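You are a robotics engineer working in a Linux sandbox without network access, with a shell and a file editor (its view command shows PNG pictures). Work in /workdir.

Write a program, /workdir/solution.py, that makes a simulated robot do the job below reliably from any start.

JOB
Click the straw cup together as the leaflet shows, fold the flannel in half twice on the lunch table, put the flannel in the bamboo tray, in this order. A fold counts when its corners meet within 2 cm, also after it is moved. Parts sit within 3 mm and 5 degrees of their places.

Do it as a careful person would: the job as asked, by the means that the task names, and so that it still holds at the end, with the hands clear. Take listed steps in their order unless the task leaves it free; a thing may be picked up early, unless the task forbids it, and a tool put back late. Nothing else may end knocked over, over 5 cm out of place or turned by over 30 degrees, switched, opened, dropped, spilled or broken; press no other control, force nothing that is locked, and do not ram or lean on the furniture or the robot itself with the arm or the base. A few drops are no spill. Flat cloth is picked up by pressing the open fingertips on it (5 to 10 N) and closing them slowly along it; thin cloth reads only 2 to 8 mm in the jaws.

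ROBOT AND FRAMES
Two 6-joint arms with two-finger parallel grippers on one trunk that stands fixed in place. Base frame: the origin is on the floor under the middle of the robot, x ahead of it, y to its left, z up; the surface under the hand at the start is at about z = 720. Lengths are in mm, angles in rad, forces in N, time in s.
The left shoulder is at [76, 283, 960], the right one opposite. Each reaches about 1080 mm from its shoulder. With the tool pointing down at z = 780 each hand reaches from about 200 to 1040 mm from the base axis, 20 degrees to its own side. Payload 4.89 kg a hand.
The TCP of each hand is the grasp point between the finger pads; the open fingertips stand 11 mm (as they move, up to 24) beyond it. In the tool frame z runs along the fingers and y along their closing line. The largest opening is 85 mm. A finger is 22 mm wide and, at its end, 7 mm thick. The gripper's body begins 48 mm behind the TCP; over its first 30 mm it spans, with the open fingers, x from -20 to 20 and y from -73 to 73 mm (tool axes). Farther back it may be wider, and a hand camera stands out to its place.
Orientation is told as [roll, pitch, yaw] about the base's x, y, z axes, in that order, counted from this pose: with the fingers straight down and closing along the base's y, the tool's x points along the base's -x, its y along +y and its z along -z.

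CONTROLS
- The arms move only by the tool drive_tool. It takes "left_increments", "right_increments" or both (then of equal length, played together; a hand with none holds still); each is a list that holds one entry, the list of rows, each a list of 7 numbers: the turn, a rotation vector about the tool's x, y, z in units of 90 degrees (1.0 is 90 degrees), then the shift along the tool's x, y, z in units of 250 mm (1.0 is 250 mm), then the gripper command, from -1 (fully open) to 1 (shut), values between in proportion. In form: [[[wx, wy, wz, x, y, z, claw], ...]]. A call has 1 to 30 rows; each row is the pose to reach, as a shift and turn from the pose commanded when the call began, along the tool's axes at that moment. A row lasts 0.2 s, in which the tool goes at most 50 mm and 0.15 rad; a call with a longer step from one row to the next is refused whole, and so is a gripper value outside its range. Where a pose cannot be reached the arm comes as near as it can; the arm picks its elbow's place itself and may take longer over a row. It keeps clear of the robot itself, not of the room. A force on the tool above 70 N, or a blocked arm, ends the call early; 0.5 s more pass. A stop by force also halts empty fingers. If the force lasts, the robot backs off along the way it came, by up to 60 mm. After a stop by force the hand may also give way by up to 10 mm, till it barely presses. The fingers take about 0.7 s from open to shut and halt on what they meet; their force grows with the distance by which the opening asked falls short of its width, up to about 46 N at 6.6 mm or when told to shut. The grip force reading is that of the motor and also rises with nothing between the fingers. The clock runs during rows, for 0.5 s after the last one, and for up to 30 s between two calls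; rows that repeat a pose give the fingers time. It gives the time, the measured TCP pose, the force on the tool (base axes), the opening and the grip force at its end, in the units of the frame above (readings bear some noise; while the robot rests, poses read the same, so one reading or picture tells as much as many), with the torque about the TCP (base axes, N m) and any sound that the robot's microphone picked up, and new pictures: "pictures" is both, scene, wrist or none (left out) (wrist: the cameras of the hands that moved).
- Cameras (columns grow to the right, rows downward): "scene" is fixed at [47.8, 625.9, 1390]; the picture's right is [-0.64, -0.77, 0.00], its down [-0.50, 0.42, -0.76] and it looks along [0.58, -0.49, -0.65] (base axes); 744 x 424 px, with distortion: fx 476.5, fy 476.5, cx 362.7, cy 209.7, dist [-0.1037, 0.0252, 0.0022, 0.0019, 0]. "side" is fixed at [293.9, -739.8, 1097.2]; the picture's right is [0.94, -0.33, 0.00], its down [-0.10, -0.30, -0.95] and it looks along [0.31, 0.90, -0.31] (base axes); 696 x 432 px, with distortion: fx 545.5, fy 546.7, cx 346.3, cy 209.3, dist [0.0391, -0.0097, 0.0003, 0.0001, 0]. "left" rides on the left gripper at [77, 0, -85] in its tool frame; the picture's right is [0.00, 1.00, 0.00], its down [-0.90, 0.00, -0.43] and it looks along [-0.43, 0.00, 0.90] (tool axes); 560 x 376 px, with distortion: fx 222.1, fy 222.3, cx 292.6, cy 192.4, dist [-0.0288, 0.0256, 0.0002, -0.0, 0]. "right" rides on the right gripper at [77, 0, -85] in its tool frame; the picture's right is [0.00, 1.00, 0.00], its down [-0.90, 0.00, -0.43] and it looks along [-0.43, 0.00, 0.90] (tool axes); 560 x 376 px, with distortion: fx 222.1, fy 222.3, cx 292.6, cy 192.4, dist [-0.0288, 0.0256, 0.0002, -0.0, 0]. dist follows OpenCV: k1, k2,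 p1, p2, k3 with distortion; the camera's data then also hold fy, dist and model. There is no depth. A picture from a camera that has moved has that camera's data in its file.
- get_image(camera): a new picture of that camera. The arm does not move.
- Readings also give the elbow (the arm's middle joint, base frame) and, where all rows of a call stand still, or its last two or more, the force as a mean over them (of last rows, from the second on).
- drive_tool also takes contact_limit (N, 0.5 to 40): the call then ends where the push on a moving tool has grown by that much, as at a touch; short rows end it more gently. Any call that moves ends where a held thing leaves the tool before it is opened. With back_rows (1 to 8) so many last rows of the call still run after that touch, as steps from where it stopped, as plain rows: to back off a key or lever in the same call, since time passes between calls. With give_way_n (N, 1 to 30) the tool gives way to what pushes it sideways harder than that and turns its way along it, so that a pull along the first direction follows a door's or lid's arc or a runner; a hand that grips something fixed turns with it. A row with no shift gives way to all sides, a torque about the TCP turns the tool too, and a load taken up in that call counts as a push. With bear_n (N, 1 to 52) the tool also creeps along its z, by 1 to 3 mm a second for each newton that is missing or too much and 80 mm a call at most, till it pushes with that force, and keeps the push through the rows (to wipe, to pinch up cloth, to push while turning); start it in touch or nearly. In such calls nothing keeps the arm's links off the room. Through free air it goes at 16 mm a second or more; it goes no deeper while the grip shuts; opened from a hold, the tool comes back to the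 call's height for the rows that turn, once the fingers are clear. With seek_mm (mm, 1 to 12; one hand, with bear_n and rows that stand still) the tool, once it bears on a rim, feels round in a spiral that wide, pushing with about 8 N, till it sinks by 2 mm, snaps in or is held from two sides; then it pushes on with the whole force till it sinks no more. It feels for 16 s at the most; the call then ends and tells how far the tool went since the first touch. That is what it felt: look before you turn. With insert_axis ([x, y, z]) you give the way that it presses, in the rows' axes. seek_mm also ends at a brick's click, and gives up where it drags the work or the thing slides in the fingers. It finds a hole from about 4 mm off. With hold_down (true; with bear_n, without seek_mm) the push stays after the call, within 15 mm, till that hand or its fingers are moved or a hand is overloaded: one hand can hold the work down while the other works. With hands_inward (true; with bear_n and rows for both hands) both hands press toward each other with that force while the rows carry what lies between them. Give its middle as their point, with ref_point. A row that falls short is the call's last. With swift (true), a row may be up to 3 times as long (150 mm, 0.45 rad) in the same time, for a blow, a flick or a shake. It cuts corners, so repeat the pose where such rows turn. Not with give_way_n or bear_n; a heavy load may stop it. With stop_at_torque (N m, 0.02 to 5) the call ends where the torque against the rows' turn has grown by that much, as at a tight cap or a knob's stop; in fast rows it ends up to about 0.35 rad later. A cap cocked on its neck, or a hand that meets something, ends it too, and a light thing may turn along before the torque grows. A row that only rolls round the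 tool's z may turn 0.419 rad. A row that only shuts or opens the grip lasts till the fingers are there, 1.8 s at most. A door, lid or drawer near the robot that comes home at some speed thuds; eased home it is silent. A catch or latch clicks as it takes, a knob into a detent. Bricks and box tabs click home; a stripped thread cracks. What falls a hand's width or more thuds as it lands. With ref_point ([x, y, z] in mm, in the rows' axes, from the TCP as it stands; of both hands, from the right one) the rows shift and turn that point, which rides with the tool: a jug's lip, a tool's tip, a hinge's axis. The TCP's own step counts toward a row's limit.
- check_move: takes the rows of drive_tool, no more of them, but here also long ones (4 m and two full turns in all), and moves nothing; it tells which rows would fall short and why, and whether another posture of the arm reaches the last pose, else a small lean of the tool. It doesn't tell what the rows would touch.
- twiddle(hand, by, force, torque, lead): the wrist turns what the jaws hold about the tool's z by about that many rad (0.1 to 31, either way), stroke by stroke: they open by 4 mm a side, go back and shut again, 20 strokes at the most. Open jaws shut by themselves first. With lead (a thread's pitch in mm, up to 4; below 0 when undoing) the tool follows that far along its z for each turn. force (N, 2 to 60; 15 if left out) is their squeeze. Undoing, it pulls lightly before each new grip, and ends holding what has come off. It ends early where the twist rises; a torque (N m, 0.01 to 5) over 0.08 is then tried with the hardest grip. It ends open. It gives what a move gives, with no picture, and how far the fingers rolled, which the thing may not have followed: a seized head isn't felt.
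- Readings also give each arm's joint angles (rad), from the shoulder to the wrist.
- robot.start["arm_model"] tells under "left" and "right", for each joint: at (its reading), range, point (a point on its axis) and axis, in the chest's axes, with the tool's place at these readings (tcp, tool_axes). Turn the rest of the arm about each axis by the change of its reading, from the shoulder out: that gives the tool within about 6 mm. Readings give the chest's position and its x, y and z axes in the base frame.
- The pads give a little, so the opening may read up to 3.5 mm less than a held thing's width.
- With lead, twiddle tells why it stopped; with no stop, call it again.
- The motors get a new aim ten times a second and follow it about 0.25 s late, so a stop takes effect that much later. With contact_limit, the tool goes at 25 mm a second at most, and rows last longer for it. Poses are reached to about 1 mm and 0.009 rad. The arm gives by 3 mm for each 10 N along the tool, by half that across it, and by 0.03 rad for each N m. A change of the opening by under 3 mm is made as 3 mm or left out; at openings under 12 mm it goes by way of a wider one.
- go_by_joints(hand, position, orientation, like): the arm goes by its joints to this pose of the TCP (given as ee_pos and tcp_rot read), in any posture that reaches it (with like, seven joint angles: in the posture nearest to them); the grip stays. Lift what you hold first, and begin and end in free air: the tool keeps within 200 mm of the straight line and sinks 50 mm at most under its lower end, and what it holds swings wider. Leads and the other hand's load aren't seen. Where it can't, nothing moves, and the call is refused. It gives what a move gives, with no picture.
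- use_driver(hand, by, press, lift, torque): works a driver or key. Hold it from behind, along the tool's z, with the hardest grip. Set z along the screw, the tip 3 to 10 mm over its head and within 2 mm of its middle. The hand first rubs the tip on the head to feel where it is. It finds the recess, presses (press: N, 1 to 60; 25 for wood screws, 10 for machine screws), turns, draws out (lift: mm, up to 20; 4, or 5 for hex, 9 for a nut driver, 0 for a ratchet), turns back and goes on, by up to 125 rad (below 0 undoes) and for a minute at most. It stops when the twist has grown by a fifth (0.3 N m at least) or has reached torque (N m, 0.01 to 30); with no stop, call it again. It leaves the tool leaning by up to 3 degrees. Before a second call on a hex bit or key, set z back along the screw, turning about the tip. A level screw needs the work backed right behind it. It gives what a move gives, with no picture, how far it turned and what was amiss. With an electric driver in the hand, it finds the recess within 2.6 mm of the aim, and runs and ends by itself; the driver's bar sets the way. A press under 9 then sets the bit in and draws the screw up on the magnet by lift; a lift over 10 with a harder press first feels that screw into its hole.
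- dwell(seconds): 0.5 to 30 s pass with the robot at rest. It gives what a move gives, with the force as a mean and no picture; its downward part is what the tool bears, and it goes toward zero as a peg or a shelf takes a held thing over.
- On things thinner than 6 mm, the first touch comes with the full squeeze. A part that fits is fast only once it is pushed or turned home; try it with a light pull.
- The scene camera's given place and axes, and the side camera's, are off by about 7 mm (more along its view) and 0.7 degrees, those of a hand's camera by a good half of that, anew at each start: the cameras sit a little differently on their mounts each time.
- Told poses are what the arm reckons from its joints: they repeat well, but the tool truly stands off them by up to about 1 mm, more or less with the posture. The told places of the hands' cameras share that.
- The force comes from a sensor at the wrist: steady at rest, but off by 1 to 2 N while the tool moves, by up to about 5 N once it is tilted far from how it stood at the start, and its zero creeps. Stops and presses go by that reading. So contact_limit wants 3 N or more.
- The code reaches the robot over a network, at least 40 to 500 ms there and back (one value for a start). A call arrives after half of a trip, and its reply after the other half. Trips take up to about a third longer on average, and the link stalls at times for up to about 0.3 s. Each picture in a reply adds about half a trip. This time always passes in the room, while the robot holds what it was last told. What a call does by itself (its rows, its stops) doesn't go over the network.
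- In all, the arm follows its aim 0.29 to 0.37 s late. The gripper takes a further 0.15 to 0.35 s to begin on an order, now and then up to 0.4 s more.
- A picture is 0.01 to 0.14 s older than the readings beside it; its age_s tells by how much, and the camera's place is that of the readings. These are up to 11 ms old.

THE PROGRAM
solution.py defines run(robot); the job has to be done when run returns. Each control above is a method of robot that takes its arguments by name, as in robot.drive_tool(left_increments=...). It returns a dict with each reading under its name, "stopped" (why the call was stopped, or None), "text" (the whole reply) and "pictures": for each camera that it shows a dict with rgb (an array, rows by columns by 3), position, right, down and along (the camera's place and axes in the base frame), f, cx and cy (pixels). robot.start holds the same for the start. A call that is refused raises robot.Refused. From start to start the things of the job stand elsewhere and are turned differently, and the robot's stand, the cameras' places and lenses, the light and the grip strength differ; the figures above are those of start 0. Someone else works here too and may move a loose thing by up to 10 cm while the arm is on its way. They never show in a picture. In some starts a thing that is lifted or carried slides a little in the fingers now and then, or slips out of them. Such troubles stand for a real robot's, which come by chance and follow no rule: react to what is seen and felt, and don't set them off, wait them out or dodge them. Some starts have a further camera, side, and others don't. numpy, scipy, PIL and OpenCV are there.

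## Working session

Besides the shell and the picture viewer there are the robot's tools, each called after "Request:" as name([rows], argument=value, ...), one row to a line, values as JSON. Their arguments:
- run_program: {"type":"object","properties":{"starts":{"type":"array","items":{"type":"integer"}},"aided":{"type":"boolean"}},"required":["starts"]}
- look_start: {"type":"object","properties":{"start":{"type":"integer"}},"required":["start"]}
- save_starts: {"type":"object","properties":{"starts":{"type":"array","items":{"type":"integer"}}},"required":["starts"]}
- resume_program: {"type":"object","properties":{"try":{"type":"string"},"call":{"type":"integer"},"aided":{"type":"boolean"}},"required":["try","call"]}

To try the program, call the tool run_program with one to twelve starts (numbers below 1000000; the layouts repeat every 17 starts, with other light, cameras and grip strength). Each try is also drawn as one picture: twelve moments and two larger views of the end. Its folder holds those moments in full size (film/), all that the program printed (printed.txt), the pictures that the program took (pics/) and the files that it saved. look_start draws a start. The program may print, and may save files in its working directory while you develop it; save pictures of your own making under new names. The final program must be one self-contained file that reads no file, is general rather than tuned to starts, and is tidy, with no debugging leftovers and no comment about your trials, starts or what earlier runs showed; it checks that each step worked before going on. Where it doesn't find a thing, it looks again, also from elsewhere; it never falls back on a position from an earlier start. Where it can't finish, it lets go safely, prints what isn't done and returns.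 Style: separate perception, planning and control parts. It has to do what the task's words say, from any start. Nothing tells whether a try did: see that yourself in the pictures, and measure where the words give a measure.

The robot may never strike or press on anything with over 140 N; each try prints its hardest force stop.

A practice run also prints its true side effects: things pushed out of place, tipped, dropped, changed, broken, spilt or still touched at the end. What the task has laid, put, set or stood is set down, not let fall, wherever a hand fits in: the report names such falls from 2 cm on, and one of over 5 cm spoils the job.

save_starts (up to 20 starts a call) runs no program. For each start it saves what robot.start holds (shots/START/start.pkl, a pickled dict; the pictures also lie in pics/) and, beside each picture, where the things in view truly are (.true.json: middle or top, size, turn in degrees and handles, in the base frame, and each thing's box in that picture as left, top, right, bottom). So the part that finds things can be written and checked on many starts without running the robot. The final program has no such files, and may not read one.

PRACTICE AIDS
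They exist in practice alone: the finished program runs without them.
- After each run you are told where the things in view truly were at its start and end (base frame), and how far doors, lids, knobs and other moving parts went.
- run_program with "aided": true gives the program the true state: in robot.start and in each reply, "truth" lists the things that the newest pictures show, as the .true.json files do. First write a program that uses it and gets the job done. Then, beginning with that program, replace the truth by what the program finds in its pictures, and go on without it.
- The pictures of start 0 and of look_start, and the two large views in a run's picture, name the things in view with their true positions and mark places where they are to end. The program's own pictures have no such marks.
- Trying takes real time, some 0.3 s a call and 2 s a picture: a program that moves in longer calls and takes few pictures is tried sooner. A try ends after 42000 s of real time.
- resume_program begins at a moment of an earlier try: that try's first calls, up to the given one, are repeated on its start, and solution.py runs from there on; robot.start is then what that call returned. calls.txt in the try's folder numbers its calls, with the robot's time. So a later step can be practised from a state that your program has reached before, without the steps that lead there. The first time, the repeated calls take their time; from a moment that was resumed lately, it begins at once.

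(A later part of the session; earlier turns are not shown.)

```bash
cd /workdir; cat src/h_cup.py
```

```text
# ---------------------------------------------------------------------------
# The job: the cup
# ---------------------------------------------------------------------------

class Lookout:
    """The right hand's camera keeps the scene up to date."""

    POSTS = ((600, -210, 0, 0), (600, -210, 0, 25), (520, -480, 0, 15), (650, -50, 30, 10), (600, -350, -70, 10))

    def __init__(self, rig, scene):
        self.rig, self.arm, self.scene = rig, rig.right, scene
        self.ruled_out = {}     # by kind: a place where it has just been missed

    def overviews(self):
        """Ever more pictures from high up."""
        views = []
        for x, y, yaw, lean in self.POSTS:
            way = Way(np.array([x, y, 335.0]), leaned(pointing_down(yaw), towards(yaw), lean))
            views.append(self.arm.look(*self.arm.over_to(way)))
            yield views

    def views_around(self, middle, height):
        arm = self.arm
        ways = [camera_above(middle - .18 * height * towards(yaw), height, yaw)
                for yaw in heading(middle - arm.base) + np.array([-90, 0, 90])]
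        return [arm.look(*arm.over_to(way, height - 85)) for way in ways]

    def search(self, kind, views):
        scene = self.scene
        if kind is HOLDER and scene.in_cup:
            face = search_seated(scene.cup_face, views, scene.may_hold_a_part)
            return face and Body(HOLDER, at(face.foot, 0), Z)
        missed = self.ruled_out.get(kind)
        return search(kind, views, lambda place: scene.may_hold_a_part(place)
                      and (missed is None or distance(place, missed) > 20), scene.bodies.get(kind))

    def search_widely(self, kind):
        for views in self.overviews():
            body = self.search(kind, views[-1:])
            if body:
                return body
        raise Trouble(f'the {kind.name} is nowhere to be seen')

    def survey(self):
        """Find the table's edge, the parts and the board; then gauge the table's height and the camera."""
        scene = self.scene
        for views in self.overviews():
            if len(views) > 1:
                scene.edge = scene.edge or find_table_edge(views[-1])
            if scene.edge and len(views) > 1:
                found = {kind: scene.bodies.get(kind) or self.search(kind, views[-2:]) for kind in (HOLDER,) + PARTS}
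                scene.bodies = {kind: body for kind, body in found.items() if body}
                if len(scene.bodies) > 3:
                    middle = np.median([body.foot for body in scene.bodies.values()], 0)
                    scene.board = find_rectangle(views, BOARD_SIDES, at(middle, BOARD_THICKNESS), 130)
                if scene.board and len(scene.bodies) == len(found):
                    break
        if not scene.board or HOLDER not in scene.bodies:
            raise Trouble('the holder or the board with the parts is nowhere to be seen')
        self.gauge_table()
        self.gauge_camera()
        scene.edge = find_table_edge(views[1]) or scene.edge

    def gauge_table(self):
        arm, spot = self.arm, assembly_spot(self.scene)
        arm.go(*arm.over_to(Way(at(spot, 50), pointing_down(0), 14)))
        if not arm.touch(at(spot, 0), 4):
            raise Trouble('the table is not where it was seen')
        level = arm.tcp[2] - finger_reach(arm.gap)
        if abs(level) > 2.5:
            self.rig.set_table_level(level)

    def gauge_camera(self):
        """Views from three sides tell how the camera sits on the hand, and just where the parts are."""
        scene = self.scene
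        views = self.views_around(np.mean([body.foot for body in scene.bodies.values()], 0), 275)
        self.note_board(views)
        for _ in range(2):
            seen = [self.search(kind, views) for kind in (HOLDER,) + PARTS]
            guesses = [settled(body, scene.sure_level(body)) for body in seen if body]
            if len(guesses) < 3:
                guesses = [settled(body, scene.sure_level(body)) for body in scene.bodies.values()]
            scene.bodies.update({body.kind: body for body in fit(guesses, views, calibrate=True)})
        scene.handles = handle_heading(scene.bodies[HOLDER], views)
        self.note_board(views)

    def note_board(self, views):
        scene = self.scene
        scene.move_board(find_rectangle(views, BOARD_SIDES, scene.board.centre, 110) or scene.board)
        straw = scene.bodies.get(STRAW)
        if straw and straw.tilt < 20 and STRAW not in scene.in_cup:
            scene.stand = at(straw.point(STAND_TOP - BOARD_THICKNESS), 0)

    def take_stock(self):
        """After things have moved: find the cup, the loose parts and the board anew."""
        scene = self.scene
        views = self.views_around((2 * scene.board.centre + scene.cup) / 3, 330)
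        scene.bodies[HOLDER] = self.search(HOLDER, views) or self.search_widely(HOLDER)
        for kind in PARTS[len(scene.in_cup):]:
            body = self.search(kind, views)
            if body:
                scene.bodies[kind] = body
        scene.handles = handle_heading(scene.bodies[HOLDER], views)
        if scene.in_cup:
            scene.place_cup(scene.cup)
        self.note_board(views)

    def close_views(self, body):
        """From either side of the part, and from where the hand comes down on it."""
        arm, scene = self.arm, self.scene
        grasp, obstacles = plan_grasp(scene, body, arm.base, arm.yaw), scene.obstacles()
        axes = pointing_down(attitude(grasp.axes, heading(body.foot - arm.base))[1])
        places = [body.middle + axes @ offset for offset in ([-45, 42, 0], [-45, -42, 0], [0, 0, 0])]
        level = max([90] + [passing_height(obstacles, a, b, 30) for a, b in zip(places, places[1:])])
        crossing = max(level, passing_height(obstacles, arm.aim.place, places[0], 45))
        return [arm.look(*arm.over_to(Way(at(place, level), axes, max(body.kind.opening, 60)), height))
                for place, height in zip(places, (crossing, level, level))]

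    def look_closely(self, kind):
        """Find a loose part from just above it; where it has gone, follow it."""
        scene = self.scene
        self.ruled_out = {}
        for _ in range(4):
            if kind not in scene.bodies:
                scene.bodies[kind] = self.search_widely(kind)
            body = scene.bodies[kind]
            views = self.close_views(body)
            found = search(kind, views, lambda place: distance(place, body.middle) < 40, body)
            if found and distance(found.middle, body.middle) < 20:
                scene.bodies[kind], = fit([settled(found)], views, (2, 1.2))
                if kind is HOLDER:
                    scene.handles = handle_heading(found, views)
                self.ruled_out = {}
                return scene.bodies[kind]
            if not found and kind is not HOLDER:
                self.ruled_out = {kind: scene.bodies.pop(kind).middle}
            self.take_stock()
        raise Trouble(f'the {kind.name} cannot be found from near by')

    def is_still_there(self, body):
        view = self.arm.look()
        seen, = fit([Guess(body, (3, 3, 0), (1, 1, 1))], [view], (4, 2, 1.2))
        return distance(seen.middle, body.middle) < 3 and agreement(seen, [view]) > .2

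    def sight_cup(self, kind, axes_for_cup, below):
        """Find a part of the cup with the camera right above it; gives the picture.

        The hand or its load reaches so far below the TCP.
        """
        arm, scene = self.arm, self.scene
        lowest = kind.grip_at - 2 if kind is STRAW else kind.hidden
        for _ in range(3):
            axes = axes_for_cup()
            obstacles = scene.obstacles()
            place = scene.cup - axes @ CAMERA_PLACE
            level = max(scene.cup_top + 18 + below, passing_height(obstacles, place, scene.cup, below + 6))
            crossing = max(level, passing_height(obstacles, arm.aim.place, place, below + 6))
            view = arm.look(*arm.over_to(Way(at(place, level), axes), crossing), step=30)
            body, = fit([Guess(scene.bodies[kind], (8, 8, 0), lowest=lowest)], [view], (4, 2, 1.2))
            if agreement(body, [view], lowest) > .22 and distance(body.foot, scene.cup) < 5:
                scene.place_cup(body.foot)
                return view
            scene.place_cup((self.search(HOLDER, [view]) or self.search_widely(HOLDER)).foot)
            scene.handles = handle_heading(scene.bodies[HOLDER], [view])
        raise Trouble(f'the {kind.name} is not to be seen in the cup')

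    def check_cup(self, kind):
        self.arm.go(Way(opening=WIDE_OPEN))
        self.sight_cup(kind, lambda: pointing_down(self.arm.yaw), 24)


class CupJob:
    """The right hand moves the holder off the flannel's strip of table and builds the cup in it."""

    MATE = {LINER: HOLDER, BAND: LINER, LID: LINER, STRAW: LID, MOUTHPIECE: STRAW, COVER: LID}

    def __init__(self, rig, scene, lookout):
        self.rig, self.arm, self.scene, self.lookout = rig, rig.right, scene, lookout

    def reach_for(self, kind):
        """Bring the open fingers round a loose part; gives the part and the grasp."""
        arm, scene = self.arm, self.scene
        for _ in range(3):
            body = self.lookout.look_closely(kind)
            grasp = plan_grasp(scene, body, arm.base, arm.yaw)
            level = max(arm.aim.place[2], grasp.place[2] + 30) + (50 if body.tilt > 5 else 0)
            above = grasp.place + grasp.axes[:, 2] * (level - grasp.place[2]) / grasp.axes[2, 2]
            arm.go(*arm.over_to(grasp._replace(place=above), level), step=30)
            if not arm.touch(grasp.place, 6, step=5) and self.lookout.is_still_there(body):
                return body, grasp
            arm.go(Way(above), step=25)
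            self.lookout.take_stock()
        raise Trouble(f'the {kind.name} does not stay where it is seen')

    def holds(self, kind):
        return abs(self.arm.gap - kind.grip_width) < 3

    def move_holder(self):
        """Carry the empty holder by a handle to the assembly spot."""
        arm, scene = self.arm, self.scene
        for _ in range(3):
            holder, _ = self.reach_for(HOLDER)
            arm.go(Way(opening=0), hold=1, lenient=True)
            self.check_hold(HOLDER)
            spot, obstacles = assembly_spot(scene), scene.obstacles(HOLDER)
            corner = np.array([spot[0], holder.foot[1], 0])
            level = max(passing_height(obstacles, a, b, 0) for a, b in ((holder.foot, corner), (corner, spot)))
            yaws = np.linspace(arm.yaw, np.copysign(90, arm.yaw), 5)
            arm.go(by_the_handle(at(holder.foot, level), yaws[0]), *(by_the_handle(at(corner, level), y) for y in yaws),
                   by_the_handle(at(spot, level), yaws[-1]), by_the_handle(at(spot, 12), yaws[-1]), step=30)
            self.check_hold(HOLDER)
            arm.touch(by_the_handle(at(spot, -2), yaws[-1]).place, 4, step=3)
            arm.go(Way(opening=HOLDER.opening), lenient=True)
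            scene.bodies[HOLDER], scene.handles = Body(HOLDER, spot, Z), 90.0
            if distance(self.lookout.look_closely(HOLDER).foot, spot) < 60:
                return
        raise Trouble('the holder cannot be carried aside')

    def lay_aside(self, body, held):
        """Carry a held, lying part to where the holder first stood, and lay it with its top end toward the robot."""
        arm, scene = self.arm, self.scene
        spot, below = scene.free_spot, arm.aim.place[2] - scene.level(body.middle)[0]
        level = passing_height(scene.obstacles(body.kind), body.middle, spot, below + 6, radius=90)
        spin = np.clip(wrap(arm.yaw + 180 - heading(body.axis)), -130, 130) - arm.yaw
        arm.go(arm.risen(level), Way(at(spot, level), turn(Z, spin) @ arm.aim.axes),
               Way(at(spot, below + 14)), step=30)
        arm.touch(at(spot, below - 3), 4, step=3)
        scene.bodies[body.kind] = held.carried(arm.tcp, arm.tool_axes)
        arm.go(Way(opening=min(arm.gap + 20, WIDE_OPEN)), hold=2, lenient=True)

    def pick_up(self, kind):
        """Gives the part in the tool frame, and the grasp."""
        arm = self.arm
        for _ in range(3):
            body, grasp = self.reach_for(kind)
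            arm.go(Way(opening=0), hold=1, lenient=True)
            held = body.seen_from(arm.tcp, arm.tool_axes)
            if arm.laden and body.lying and angle_between(grasp.axes[:, 2], -Z) < 1:
                self.lay_aside(body, held)
            elif self.holds(kind):
                axis = unit(held.axis * [1, 0, 1])
                return Body(kind, held.point(kind.grip_at) * [1, 0, 1] - axis * kind.grip_at, axis), grasp
            else:
                break
        raise Trouble(f'the {kind.name} is not between the fingers')

    def bring_over_cup(self, held):
        """Carry the part to the cup and look at both; gives the part in the tool frame anew."""
        arm, scene, kind = self.arm, self.scene, held.kind
        if angle_between(held.axis, -Z) < 30:
            view = self.lookout.sight_cup(self.MATE[kind], lambda: fitting_attitudes(scene, held, arm.base)[0],
                                          held.foot[2])
        else:
            level = scene.cup_top + 50 + kind.grip_at
            arm.go(arm.risen(level), step=25)
            for axes in fitting_attitudes(scene, held, arm.base):
                ways = [Way(at(scene.cup, z) - axes @ held.foot, axes) for z in (level - kind.grip_at, kind.seat - 8)]
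                if arm.can_reach(*ways):
                    break
            else:
                raise Trouble(f'the arm cannot hold the {kind.name} upright over the cup')
            view = arm.look(ways[0], step=30)
        self.check_hold(kind)
        return fit_in_hand(held, view)

    def check_hold(self, kind):
        if not self.holds(kind):
            raise Trouble(f'the {kind.name} has slipped out of the fingers')

    def upright_over_cup(self, held, z):
        """The pose that holds a part upright with its foot at this height over the cup's middle."""
        axis = self.arm.aim.axes @ held.axis
        axes = turn(np.cross(axis, Z), angle_between(axis, Z)) @ self.arm.aim.axes
        return Way(at(self.scene.cup, z) - axes @ held.foot, axes)

    def aim_straw(self, held):
        """Just above the lid, one picture shows both the straw's tip and the hole."""
        view = self.arm.look(self.upright_over_cup(held, STRAW.entry + 9), step=15)
        lid, = fit([Guess(self.scene.bodies[LID], (2, 2, 0))], [view], (2, 1.2))
        self.scene.place_cup(lid.foot)
        return fit_in_hand(held, view)

    def lower_into_cup(self, held):
        """Tells whether the part went past the rim that it enters."""
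        arm, kind = self.arm, held.kind

        def entered():
            return (arm.tcp + arm.tool_axes @ held.foot)[2] < kind.entry - kind.lead

        def sink():
            return arm.touch(at(arm.aim.place, self.upright_over_cup(held, kind.seat - 12).place[2]), 9, step=4)

        hover = self.upright_over_cup(held, self.scene.cup_top + 16)
        arm.go(hover._replace(place=at(hover.place, arm.aim.place[2])), hover, step=25)
        if kind is STRAW:
            held = self.aim_straw(held)
        start = self.upright_over_cup(held, kind.entry + 4)
        if not arm.go(start, step=5, contact_limit=5):
            arm.centre(held.foot, self.scene.cup)
            if kind is STRAW:
                arm.tap_for_hole(start.place[2] - 4, kind.lead + 4)
            elif not sink():
                raise Trouble(f'the {kind.name} met nothing where the cup should be')
        if not entered() and kind is not STRAW:
            arm.feel_for_hole()
        if entered() and arm.force[2] < 4:
            sink()
        self.check_hold(kind)
        return entered()

    def press_from_above(self, kind, done):
        """Push a part that sits loosely in the cup home with the fingertips on its top."""
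        arm, scene = self.arm, self.scene
        rim = max(r for r, h in kind.section if h == kind.height)
        gap = 2 * rim - 9 if rim > 20 else 0
        top = kind.seat + kind.height + finger_reach(gap)
        axes = pointing_down(nearest_yaw(towards(scene.handles + 90), 0))
        arm.go(*arm.over_to(Way(at(scene.cup, top + 22), axes, gap), top + 60), hold=1)
        resting = arm.force[2]
        if not arm.touch(at(scene.cup, top - 6), 4):
            scene.lose(kind)
            raise Trouble(f'the {kind.name} is not on the cup')
        arm.press(CLICK_FORCE if kind.clicks else SEATING_FORCE, resting, done)
        standing_out = arm.tcp[2] - top
        arm.shift(40 * Z)
        if standing_out > 3 and not done():
            raise Trouble(f'the {kind.name} does not go home')

    def insert(self, kind, clicked):
        """Fetch a part and push it into the cup; tells whether that has brought it home."""
        arm, scene = self.arm, self.scene
        if kind not in scene.bodies or scene.bodies[kind].lying:
            self.lookout.check_cup(self.MATE[kind])
        held, grasp = self.pick_up(kind)
        del scene.bodies[kind]
        try:
            for remaining in (2, 1, 0):
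                held = self.bring_over_cup(held)
                resting = arm.force[2]
                if self.lower_into_cup(held) or clicked():
                    break
                arm.shift(25 * Z, step=15)
                if not remaining:
                    raise Trouble(f'the {kind.name} catches on the rim')
        except Trouble:
            if arm.laden:
                self.take_back(kind, grasp)
            raise
        upright = angle_between(held.axis, -Z) < 30
        arm.press(SIDEWAYS_FORCE if not upright else CLICK_FORCE if kind.clicks else SEATING_FORCE, resting, clicked)
        scene.in_cup.append(kind)
        scene.place_cup(scene.cup)
        arm.go(Way(opening=kind.opening), hold=1, lenient=True)
        away = -arm.aim.axes[:, 2] * (kind.height - kind.grip_at + 15 if upright else kind.radius + 25)
        arm.go(Way(arm.aim.place + away), Way(arm.aim.place + away + (0 if upright else 80) * Z), step=20)
        return clicked() or upright and not kind.clicks

    def take_back(self, kind, grasp):
        """After a mishap: bring a part that is still held above its old place, where it can be set down."""
        level = self.scene.cup_top + kind.grip_at + 50
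        self.arm.go(*self.arm.over_to(Way(at(grasp.place, level), grasp.axes), level), step=30, lenient=True)

    def add(self, kind):
        clicks = self.rig.clicks

        def clicked():
            return self.rig.clicks > clicks

        if kind in self.scene.in_cup or not self.insert(kind, clicked):
            self.press_from_above(kind, clicked)

    def clear_the_strip(self):
        persist(self.rig, self.move_holder, 5, self.lookout.take_stock)

    def assemble(self):
        for kind in PARTS:
            persist(self.rig, partial(self.add, kind), 6, self.lookout.take_stock)
        self.lookout.check_cup(COVER)
```

```bash
cd /workdir; cat src/a_head.py src/b_view.py
```

```text
"""Assemble the straw cup, fold the flannel twice and put it in the bamboo tray.

Lengths are in mm and angles in degrees. x and y are those of the robot's base;
z is the height above the table top.
"""
import re
from collections import namedtuple
from contextlib import suppress
from dataclasses import dataclass, replace
from functools import partial
from itertools import combinations, product

import cv2
import numpy as np
from scipy.ndimage import map_coordinates
from scipy.optimize import least_squares, minimize
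from scipy.spatial.transform import Rotation

# ---------------------------------------------------------------------------
# What is known of the robot and the things
# ---------------------------------------------------------------------------

TABLE_HEIGHT = 720.0
WIDE_OPEN = 85.0
CAMERA_PLACE = np.array([77.0, 0.0, -85.0])     # in the tool frame
SHOULDER_LEVEL, WRIST_LENGTH, WRIST_REACH = 240.0, 242.0, 897.0
GIVE = .3                                       # mm for each N along the tool
TRAVEL_LEVEL = 215.0

BOARD_SIDES, BOARD_THICKNESS = (165.0, 230.0), 8.0
HANDLE_MIDDLE, HANDLE_TOP = 55.0, 72.0
HANDLE_LOOP = ((38, 20), (48, 22), (58, 28), (65, 38), (66, 50), (63, 62), (56, 68), (48, 64), (42, 54), (38, 44))
STAND_TOP = 45.0
CLICK_FORCE, SEATING_FORCE, SIDEWAYS_FORCE = 52.0, 22.0, 14.0

TRAY_SIDE, TRAY_RIM, TRAY_FLOOR = 204.0, 18.0, 5.0
CLOTH_SIDE = 292.0
BRINK = 8.0                                     # of the table, left out because the floor may look like the flannel
CORNER_FLAP, FIRST_FLAP, SECOND_FLAP = 52.0, 34.0, 52.0     # cloth taken between the fingers
# Where a fold sets its corner down, toward the robot and to the left of the corner below. The right one of the
# first fold stays short, because the second fold takes that layer round the inner, shorter way.
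FIRST_FOLD_AIM = {1: (1.0, 10.0), -1: (9.0, 24.0)}
SECOND_FOLD_AIM = (-8.0, 17.0)
# A fold's arch in eight steps: the heights above its end, and how far each hand of the first one bows inward.
FIRST_ARCH = (37, 55, 65, 60, 42, 24, 15, 12)
SECOND_ARCH = (39, 55, 66, 69, 64, 51, 33, 12)
BOW = {1: (2, 4, 7, 9, 10, 7, 3, 0), -1: (7, 18, 31, 43, 45, 34, 13, 0)}
SECOND_HOLD = 30.0                              # how far from the near hem the second fold takes hold
PINNING_LEAN = -12.0
CARRYING_LEANS = (38.0, 32.0, 27.0, 22.0)       # the more the better, as far as the arm reaches
OVERHANG = 30.0                                 # of the packet's corner, so that a finger gets under it
RELEASE = 27.0                                  # height at which the fingers let the packet's corner go
PACKET_TOP = 22.0                               # under a light touch
FINGER_ROOM = 42.0                              # that a pinch needs between a corner and the tray
ASTRAY = 23.0                                   # how far off the middle of the free strip the flat cloth may lie
CARRYING_HEIGHT = 205.0                         # at which the hanging packet clears the tray's rim

X, Y, Z = np.eye(3)


@dataclass(frozen=True)
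class Kind:
    """A round part of the cup."""
    name: str
    section: tuple      # closed outline (radius, height), outer wall first
    creases: tuple      # corners of the section that show as edges from above
    colours: tuple      # ranges: least and most hue, least and most saturation
    seat: float         # height of its foot in the finished cup
    entry: float        # height of its foot where it starts to engage
    grip_at: float      # height of the fingertips above its foot
    grip_width: float
    opening: float      # jaws before the grip
    lead: float         # how far past its entry it has surely found its way in
    hidden: float = 0   # height below which something else usually covers it
    clicks: bool = False
    contrast: tuple = None      # for a pale part: the mix of red, green and blue in which it stands out
    coloured: float = 0         # height below which its upright wall takes on the table's colour

    @property
    def height(self):
        return max(h for _, h in self.section)

    @property
    def radius(self):
        return max(r for r, _ in self.section)


HOLDER = Kind('holder', ((0, 0), (34, 0), (34, 46), (30.5, 46), (30.5, 8), (0, 8)), (2, 3),
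              ((150, 186, .2, 1),), seat=0, entry=0, grip_at=44, grip_width=6, opening=44, lead=0, hidden=14)
LINER = Kind('liner', ((0, 0), (30, 0), (30, 90), (27.5, 90), (27.5, 3), (0, 3)), (2, 3),
             ((0, 360, 0, .27),), seat=8, entry=46, grip_at=66, grip_width=60, opening=82, lead=7, hidden=56,
             contrast=(0, 0, 1), coloured=89)
BAND = Kind('band', ((30.5, 0), (33.5, 0), (33.5, 14), (30.5, 14)), (),
            ((250, 320, .16, 1),), seat=46, entry=98, grip_at=3, grip_width=67, opening=85, lead=7)
LID = Kind('lid', ((4.5, 0), (33, 0), (33, 14), (11, 14), (11, 28), (4.5, 28)), (5,),
           ((45, 66, .45, 1), (41, 66, .6, 1), (38, 66, .78, 1)),
           seat=89, entry=98, grip_at=15.5, grip_width=22, opening=48, lead=3.15, clicks=True)
STRAW = Kind('straw', ((0, 0), (4, 0), (4, 100), (8, 100), (8, 114), (4, 114), (4, 124), (0, 124)), (),
             ((186, 225, .2, 1),), seat=17, entry=117, grip_at=101, grip_width=16, opening=38, lead=21, hidden=42,
             contrast=(-1, 0, 1), coloured=100)
MOUTHPIECE = Kind('mouthpiece', ((0, 0), (7.4, 0), (7.4, 16), (4.5, 30), (0, 30)), (),
                  ((322, 368, .2, 1),),
                  seat=131, entry=141, grip_at=2.5, grip_width=15, opening=38, lead=3.5, clicks=True)
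COVER = Kind('cover', ((0, 0), (14.5, 0), (14.5, 65), (12, 68), (0, 68)), (),
             ((68, 125, .25, 1),), seat=101, entry=117, grip_at=40, grip_width=29, opening=52, lead=5.6, clicks=True)
PARTS = (LINER, BAND, LID, STRAW, MOUTHPIECE, COVER)    # in the leaflet's order


class Trouble(Exception):
    """A step cannot be finished."""


# ---------------------------------------------------------------------------
# Geometry
# ---------------------------------------------------------------------------

def unit(v):
    v = np.asarray(v, float)
    return v / np.maximum(np.linalg.norm(v, axis=-1, keepdims=True), 1e-9)


def distance(a, b):
    """Distance as seen from above."""
    return float(np.hypot(a[0] - b[0], a[1] - b[1]))


def at(point, z):
    return np.array([point[0], point[1], z], float)


def heading(v):
    return float(np.degrees(np.arctan2(v[1], v[0])))


def towards(angle):
    return np.array([np.cos(np.radians(angle)), np.sin(np.radians(angle)), 0.0])


def wrap(angle, period=360):
    return (angle + period / 2) % period - period / 2


def turn(axis, angle):
    return Rotation.from_rotvec(unit(axis) * np.radians(angle)).as_matrix()


def angle_between(a, b):
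    return float(np.degrees(np.arccos(np.clip(unit(a) @ unit(b), -1, 1))))


def frame_on(axis):
    """Axes (as columns) whose third is the given one."""
    first = unit(np.cross(Y if abs(axis[1]) < .9 else X, axis))
    return np.column_stack([first, np.cross(axis, first), axis])


def pointing_down(yaw):
    """Tool axes with the fingers down; the camera is on the side of -towards(yaw)."""
    return turn(Z, yaw) @ np.diag([-1.0, 1.0, -1.0])


def leaned(axes, side, angle):
    """The tool axes with the wrist leaned toward a side."""
    return turn(np.cross(Z, side), angle) @ axes


def finger_reach(gap):
    """How far the fingertips stand beyond the TCP at this opening."""
    return 24 - 57.15 * (1 - np.sqrt(1 - (gap / 114.3 - .103) ** 2))


def hand_boxes(gap):
    """Boxes (low corner, high corner) in the tool frame that cover camera, body, knuckles and fingers."""
    half, tip = gap / 2, finger_reach(gap)
    boxes = [((35, -28, -125), (105, 28, -72)),
             ((-40, -64, -170), (40, 64, -78)),
             ((-20, -half - 31, -78), (20, half + 31, -48))]
    for low, high, width, start, end in ((0, 9, 11, tip - 22, tip), (0, 15, 12, tip - 40, tip - 22),
                                         (0, 31, 20, -48, tip - 40)):
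        boxes += [((-width, half + low, start), (width, half + high, end)),
                  ((-width, -half - high, start), (width, -half - low, end))]
    return np.array(boxes, float)


def box_corners(boxes):
    return boxes[:, :1] + np.array(list(product((0, 1), repeat=3))) * (boxes[:, 1:] - boxes[:, :1])


@dataclass(frozen=True)
class Body:
    """A part at a place: the middle of its foot and the direction of its axis."""
    kind: Kind
    foot: np.ndarray
    axis: np.ndarray

    def point(self, height):
        return self.foot + self.axis * height

    @property
    def middle(self):
        return self.point(self.kind.height / 2)

    @property
    def tilt(self):
        return angle_between(self.axis, Z)

    @property
    def lying(self):
        return self.tilt > 40

    @property
    def lowest_seen(self):
        """Its height from which on nothing is likely to cover it."""
        return 0 if self.lying else self.kind.hidden

    def surface(self, spacing=5.0, lowest=0.0):
        """Points spread over its walls."""
        rings, section = [], np.array(self.kind.section, float)
        for a, b in zip(section, np.roll(section, -1, 0)):
            count = int(np.ceil(np.linalg.norm(b - a) / spacing))
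            for r, h in a + np.outer((np.arange(count) + .5) / count, b - a):
                if h >= lowest:
                    t = np.linspace(0, 2 * np.pi, max(6, int(2 * np.pi * r / spacing)), endpoint=False)
                    rings.append(np.column_stack([r * np.cos(t), r * np.sin(t), np.full(len(t), h)]))
        return self.foot + np.vstack(rings) @ frame_on(self.axis).T

    def coloured_surface(self, spacing, lowest):
        return self.surface(spacing, lowest if self.lying else max(lowest, self.kind.coloured))

    def carried(self, origin, axes):
        """The body, given in a frame, in the coordinates that the frame is given in."""
        return Body(self.kind, origin + axes @ self.foot, axes @ self.axis)

    def seen_from(self, origin, axes):
        return Body(self.kind, (self.foot - origin) @ axes, self.axis @ axes)


# ---------------------------------------------------------------------------
# Perception: pictures
# ---------------------------------------------------------------------------

class Camera:
    """What has been learnt about a hand camera."""

    def __init__(self):
        self.mount = np.zeros(6)    # shift (mm) and turn (rad) from the told place, in its own axes
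        self.gains = None           # colour balance that gives the table a set tone


class View:
    """A hand camera's picture without lens distortion, with the hand's pose at that time."""

    def __init__(self, shot, camera, table_height, tcp, tool_axes, gap):
        self.camera, self.tcp, self.tool_axes, self.gap = camera, tcp, tool_axes, gap
        self.told_eye = np.array(shot['position'], float) - table_height * Z
        u, _, vt = np.linalg.svd(np.column_stack([shot['right'], shot['down'], shot['along']]))
        self.told_axes = u @ vt
        self.focal = np.array([shot['f'], shot.get('fy', shot['f'])], float)
        self.centre = np.array([shot['cx'], shot['cy']], float)
        raw = np.asarray(shot['rgb'])[..., :3].astype(np.float32)
        self.size = np.array(raw.shape[1::-1])
        matrix = np.array([[self.focal[0], 0, self.centre[0]], [0, self.focal[1], self.centre[1]], [0, 0, 1]])
        maps = cv2.initUndistortRectifyMap(matrix, np.array(shot.get('dist', np.zeros(5)), float), None,
                                           matrix, tuple(int(n) for n in self.size), cv2.CV_32FC1)
        raw = cv2.remap(raw, *maps, cv2.INTER_CUBIC, borderMode=cv2.BORDER_REPLICATE).clip(0, 255)
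        inside = np.all([(m >= 1) & (m <= n - 2) for m, n in zip(maps, self.size)], 0)
        self.clear = inside & ~self._hand_mask()
        if camera.gains is None:
            camera.gains = table_balance(raw[self.clear])
        self.rgb = raw * camera.gains
        self.rgb /= np.percentile(self.rgb[self.clear].max(1), 75)
        hsv = cv2.cvtColor(cv2.GaussianBlur(self.rgb, (0, 0), .6), cv2.COLOR_RGB2HSV)
        self.hue, self.saturation, self.value = cv2.split(hsv)
        self._masks = {}

    def pose(self, mount=None):
        mount = self.camera.mount if mount is None else mount
        return (self.told_eye + self.told_axes @ mount[:3],
                self.told_axes @ Rotation.from_rotvec(mount[3:]).as_matrix())

    @property
    def eye(self):
        return self.pose()[0]

    def project(self, points, mount=None):
        eye, axes = self.pose(mount)
        local = (np.asarray(points, float) - eye) @ axes
        return local[..., :2] / np.maximum(local[..., 2:], 1) * self.focal + self.centre

    def on_level(self, pixels, z):
        """Where the rays of these pixels meet the level z."""
        eye, axes = self.pose()
        flat = (np.asarray(pixels, float) - self.centre) / self.focal
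        rays = np.concatenate([flat, np.ones_like(flat[..., :1])], -1) @ axes.T
        return eye + rays * (z - eye[2]) / np.minimum(rays[..., 2:], -1e-3)

    def sample(self, image, pixels):
        return map_coordinates(image.astype(np.float32, copy=False), [pixels[..., 1], pixels[..., 0]], order=1)

    def _hand_mask(self):
        mask = np.zeros(self.size[::-1], np.uint8)
        for corners in box_corners(hand_boxes(self.gap)[2:]):
            pixels = self.project(self.tcp + corners @ self.tool_axes.T)
            cv2.fillConvexPoly(mask, cv2.convexHull(pixels.clip(-3000, 3000).astype(np.int32)), 1)
        return cv2.dilate(mask, np.ones((9, 9), np.uint8)) > 0

    def behind_hand(self, points, margin=1.5):
        """Which points the fingers hide."""
        start = (points - self.tcp) @ self.tool_axes
        way = (self.eye - self.tcp) @ self.tool_axes - start
        way = np.where(np.abs(way) < 1e-6, 1e-6, way)
        boxes = hand_boxes(self.gap)[2:, :, None]
        a, b = (boxes[:, 0] - margin - start) / way, (boxes[:, 1] + margin - start) / way
        enter, leave = np.minimum(a, b).max(2), np.maximum(a, b).min(2)
        return ((enter < leave) & (leave > 0) & (enter < 1)).any(0)

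    def mask(self, kind):
        """The pixels in a part's colour."""
        if kind.name not in self._masks:
            found = np.any([((self.hue - low) % 360 <= high - low)
                            & (self.saturation >= pale) & (self.saturation <= full)
                            for low, high, pale, full in kind.colours], 0)
            self._masks[kind.name] = (found & (self.value > .1)).astype(np.float32)
        return self._masks[kind.name]


def table_balance(pixels):
    """Channel gains from a picture that mostly shows the light wooden table."""
    brightness = pixels.sum(1)
    light = pixels[brightness > np.percentile(brightness, 45)]
    unburnt = light[light.max(1) < 250]
    tone = np.median(unburnt if len(unburnt) > 2000 else light, 0)
    return (np.array([1, .87, .64]) / tone).astype(np.float32)
```

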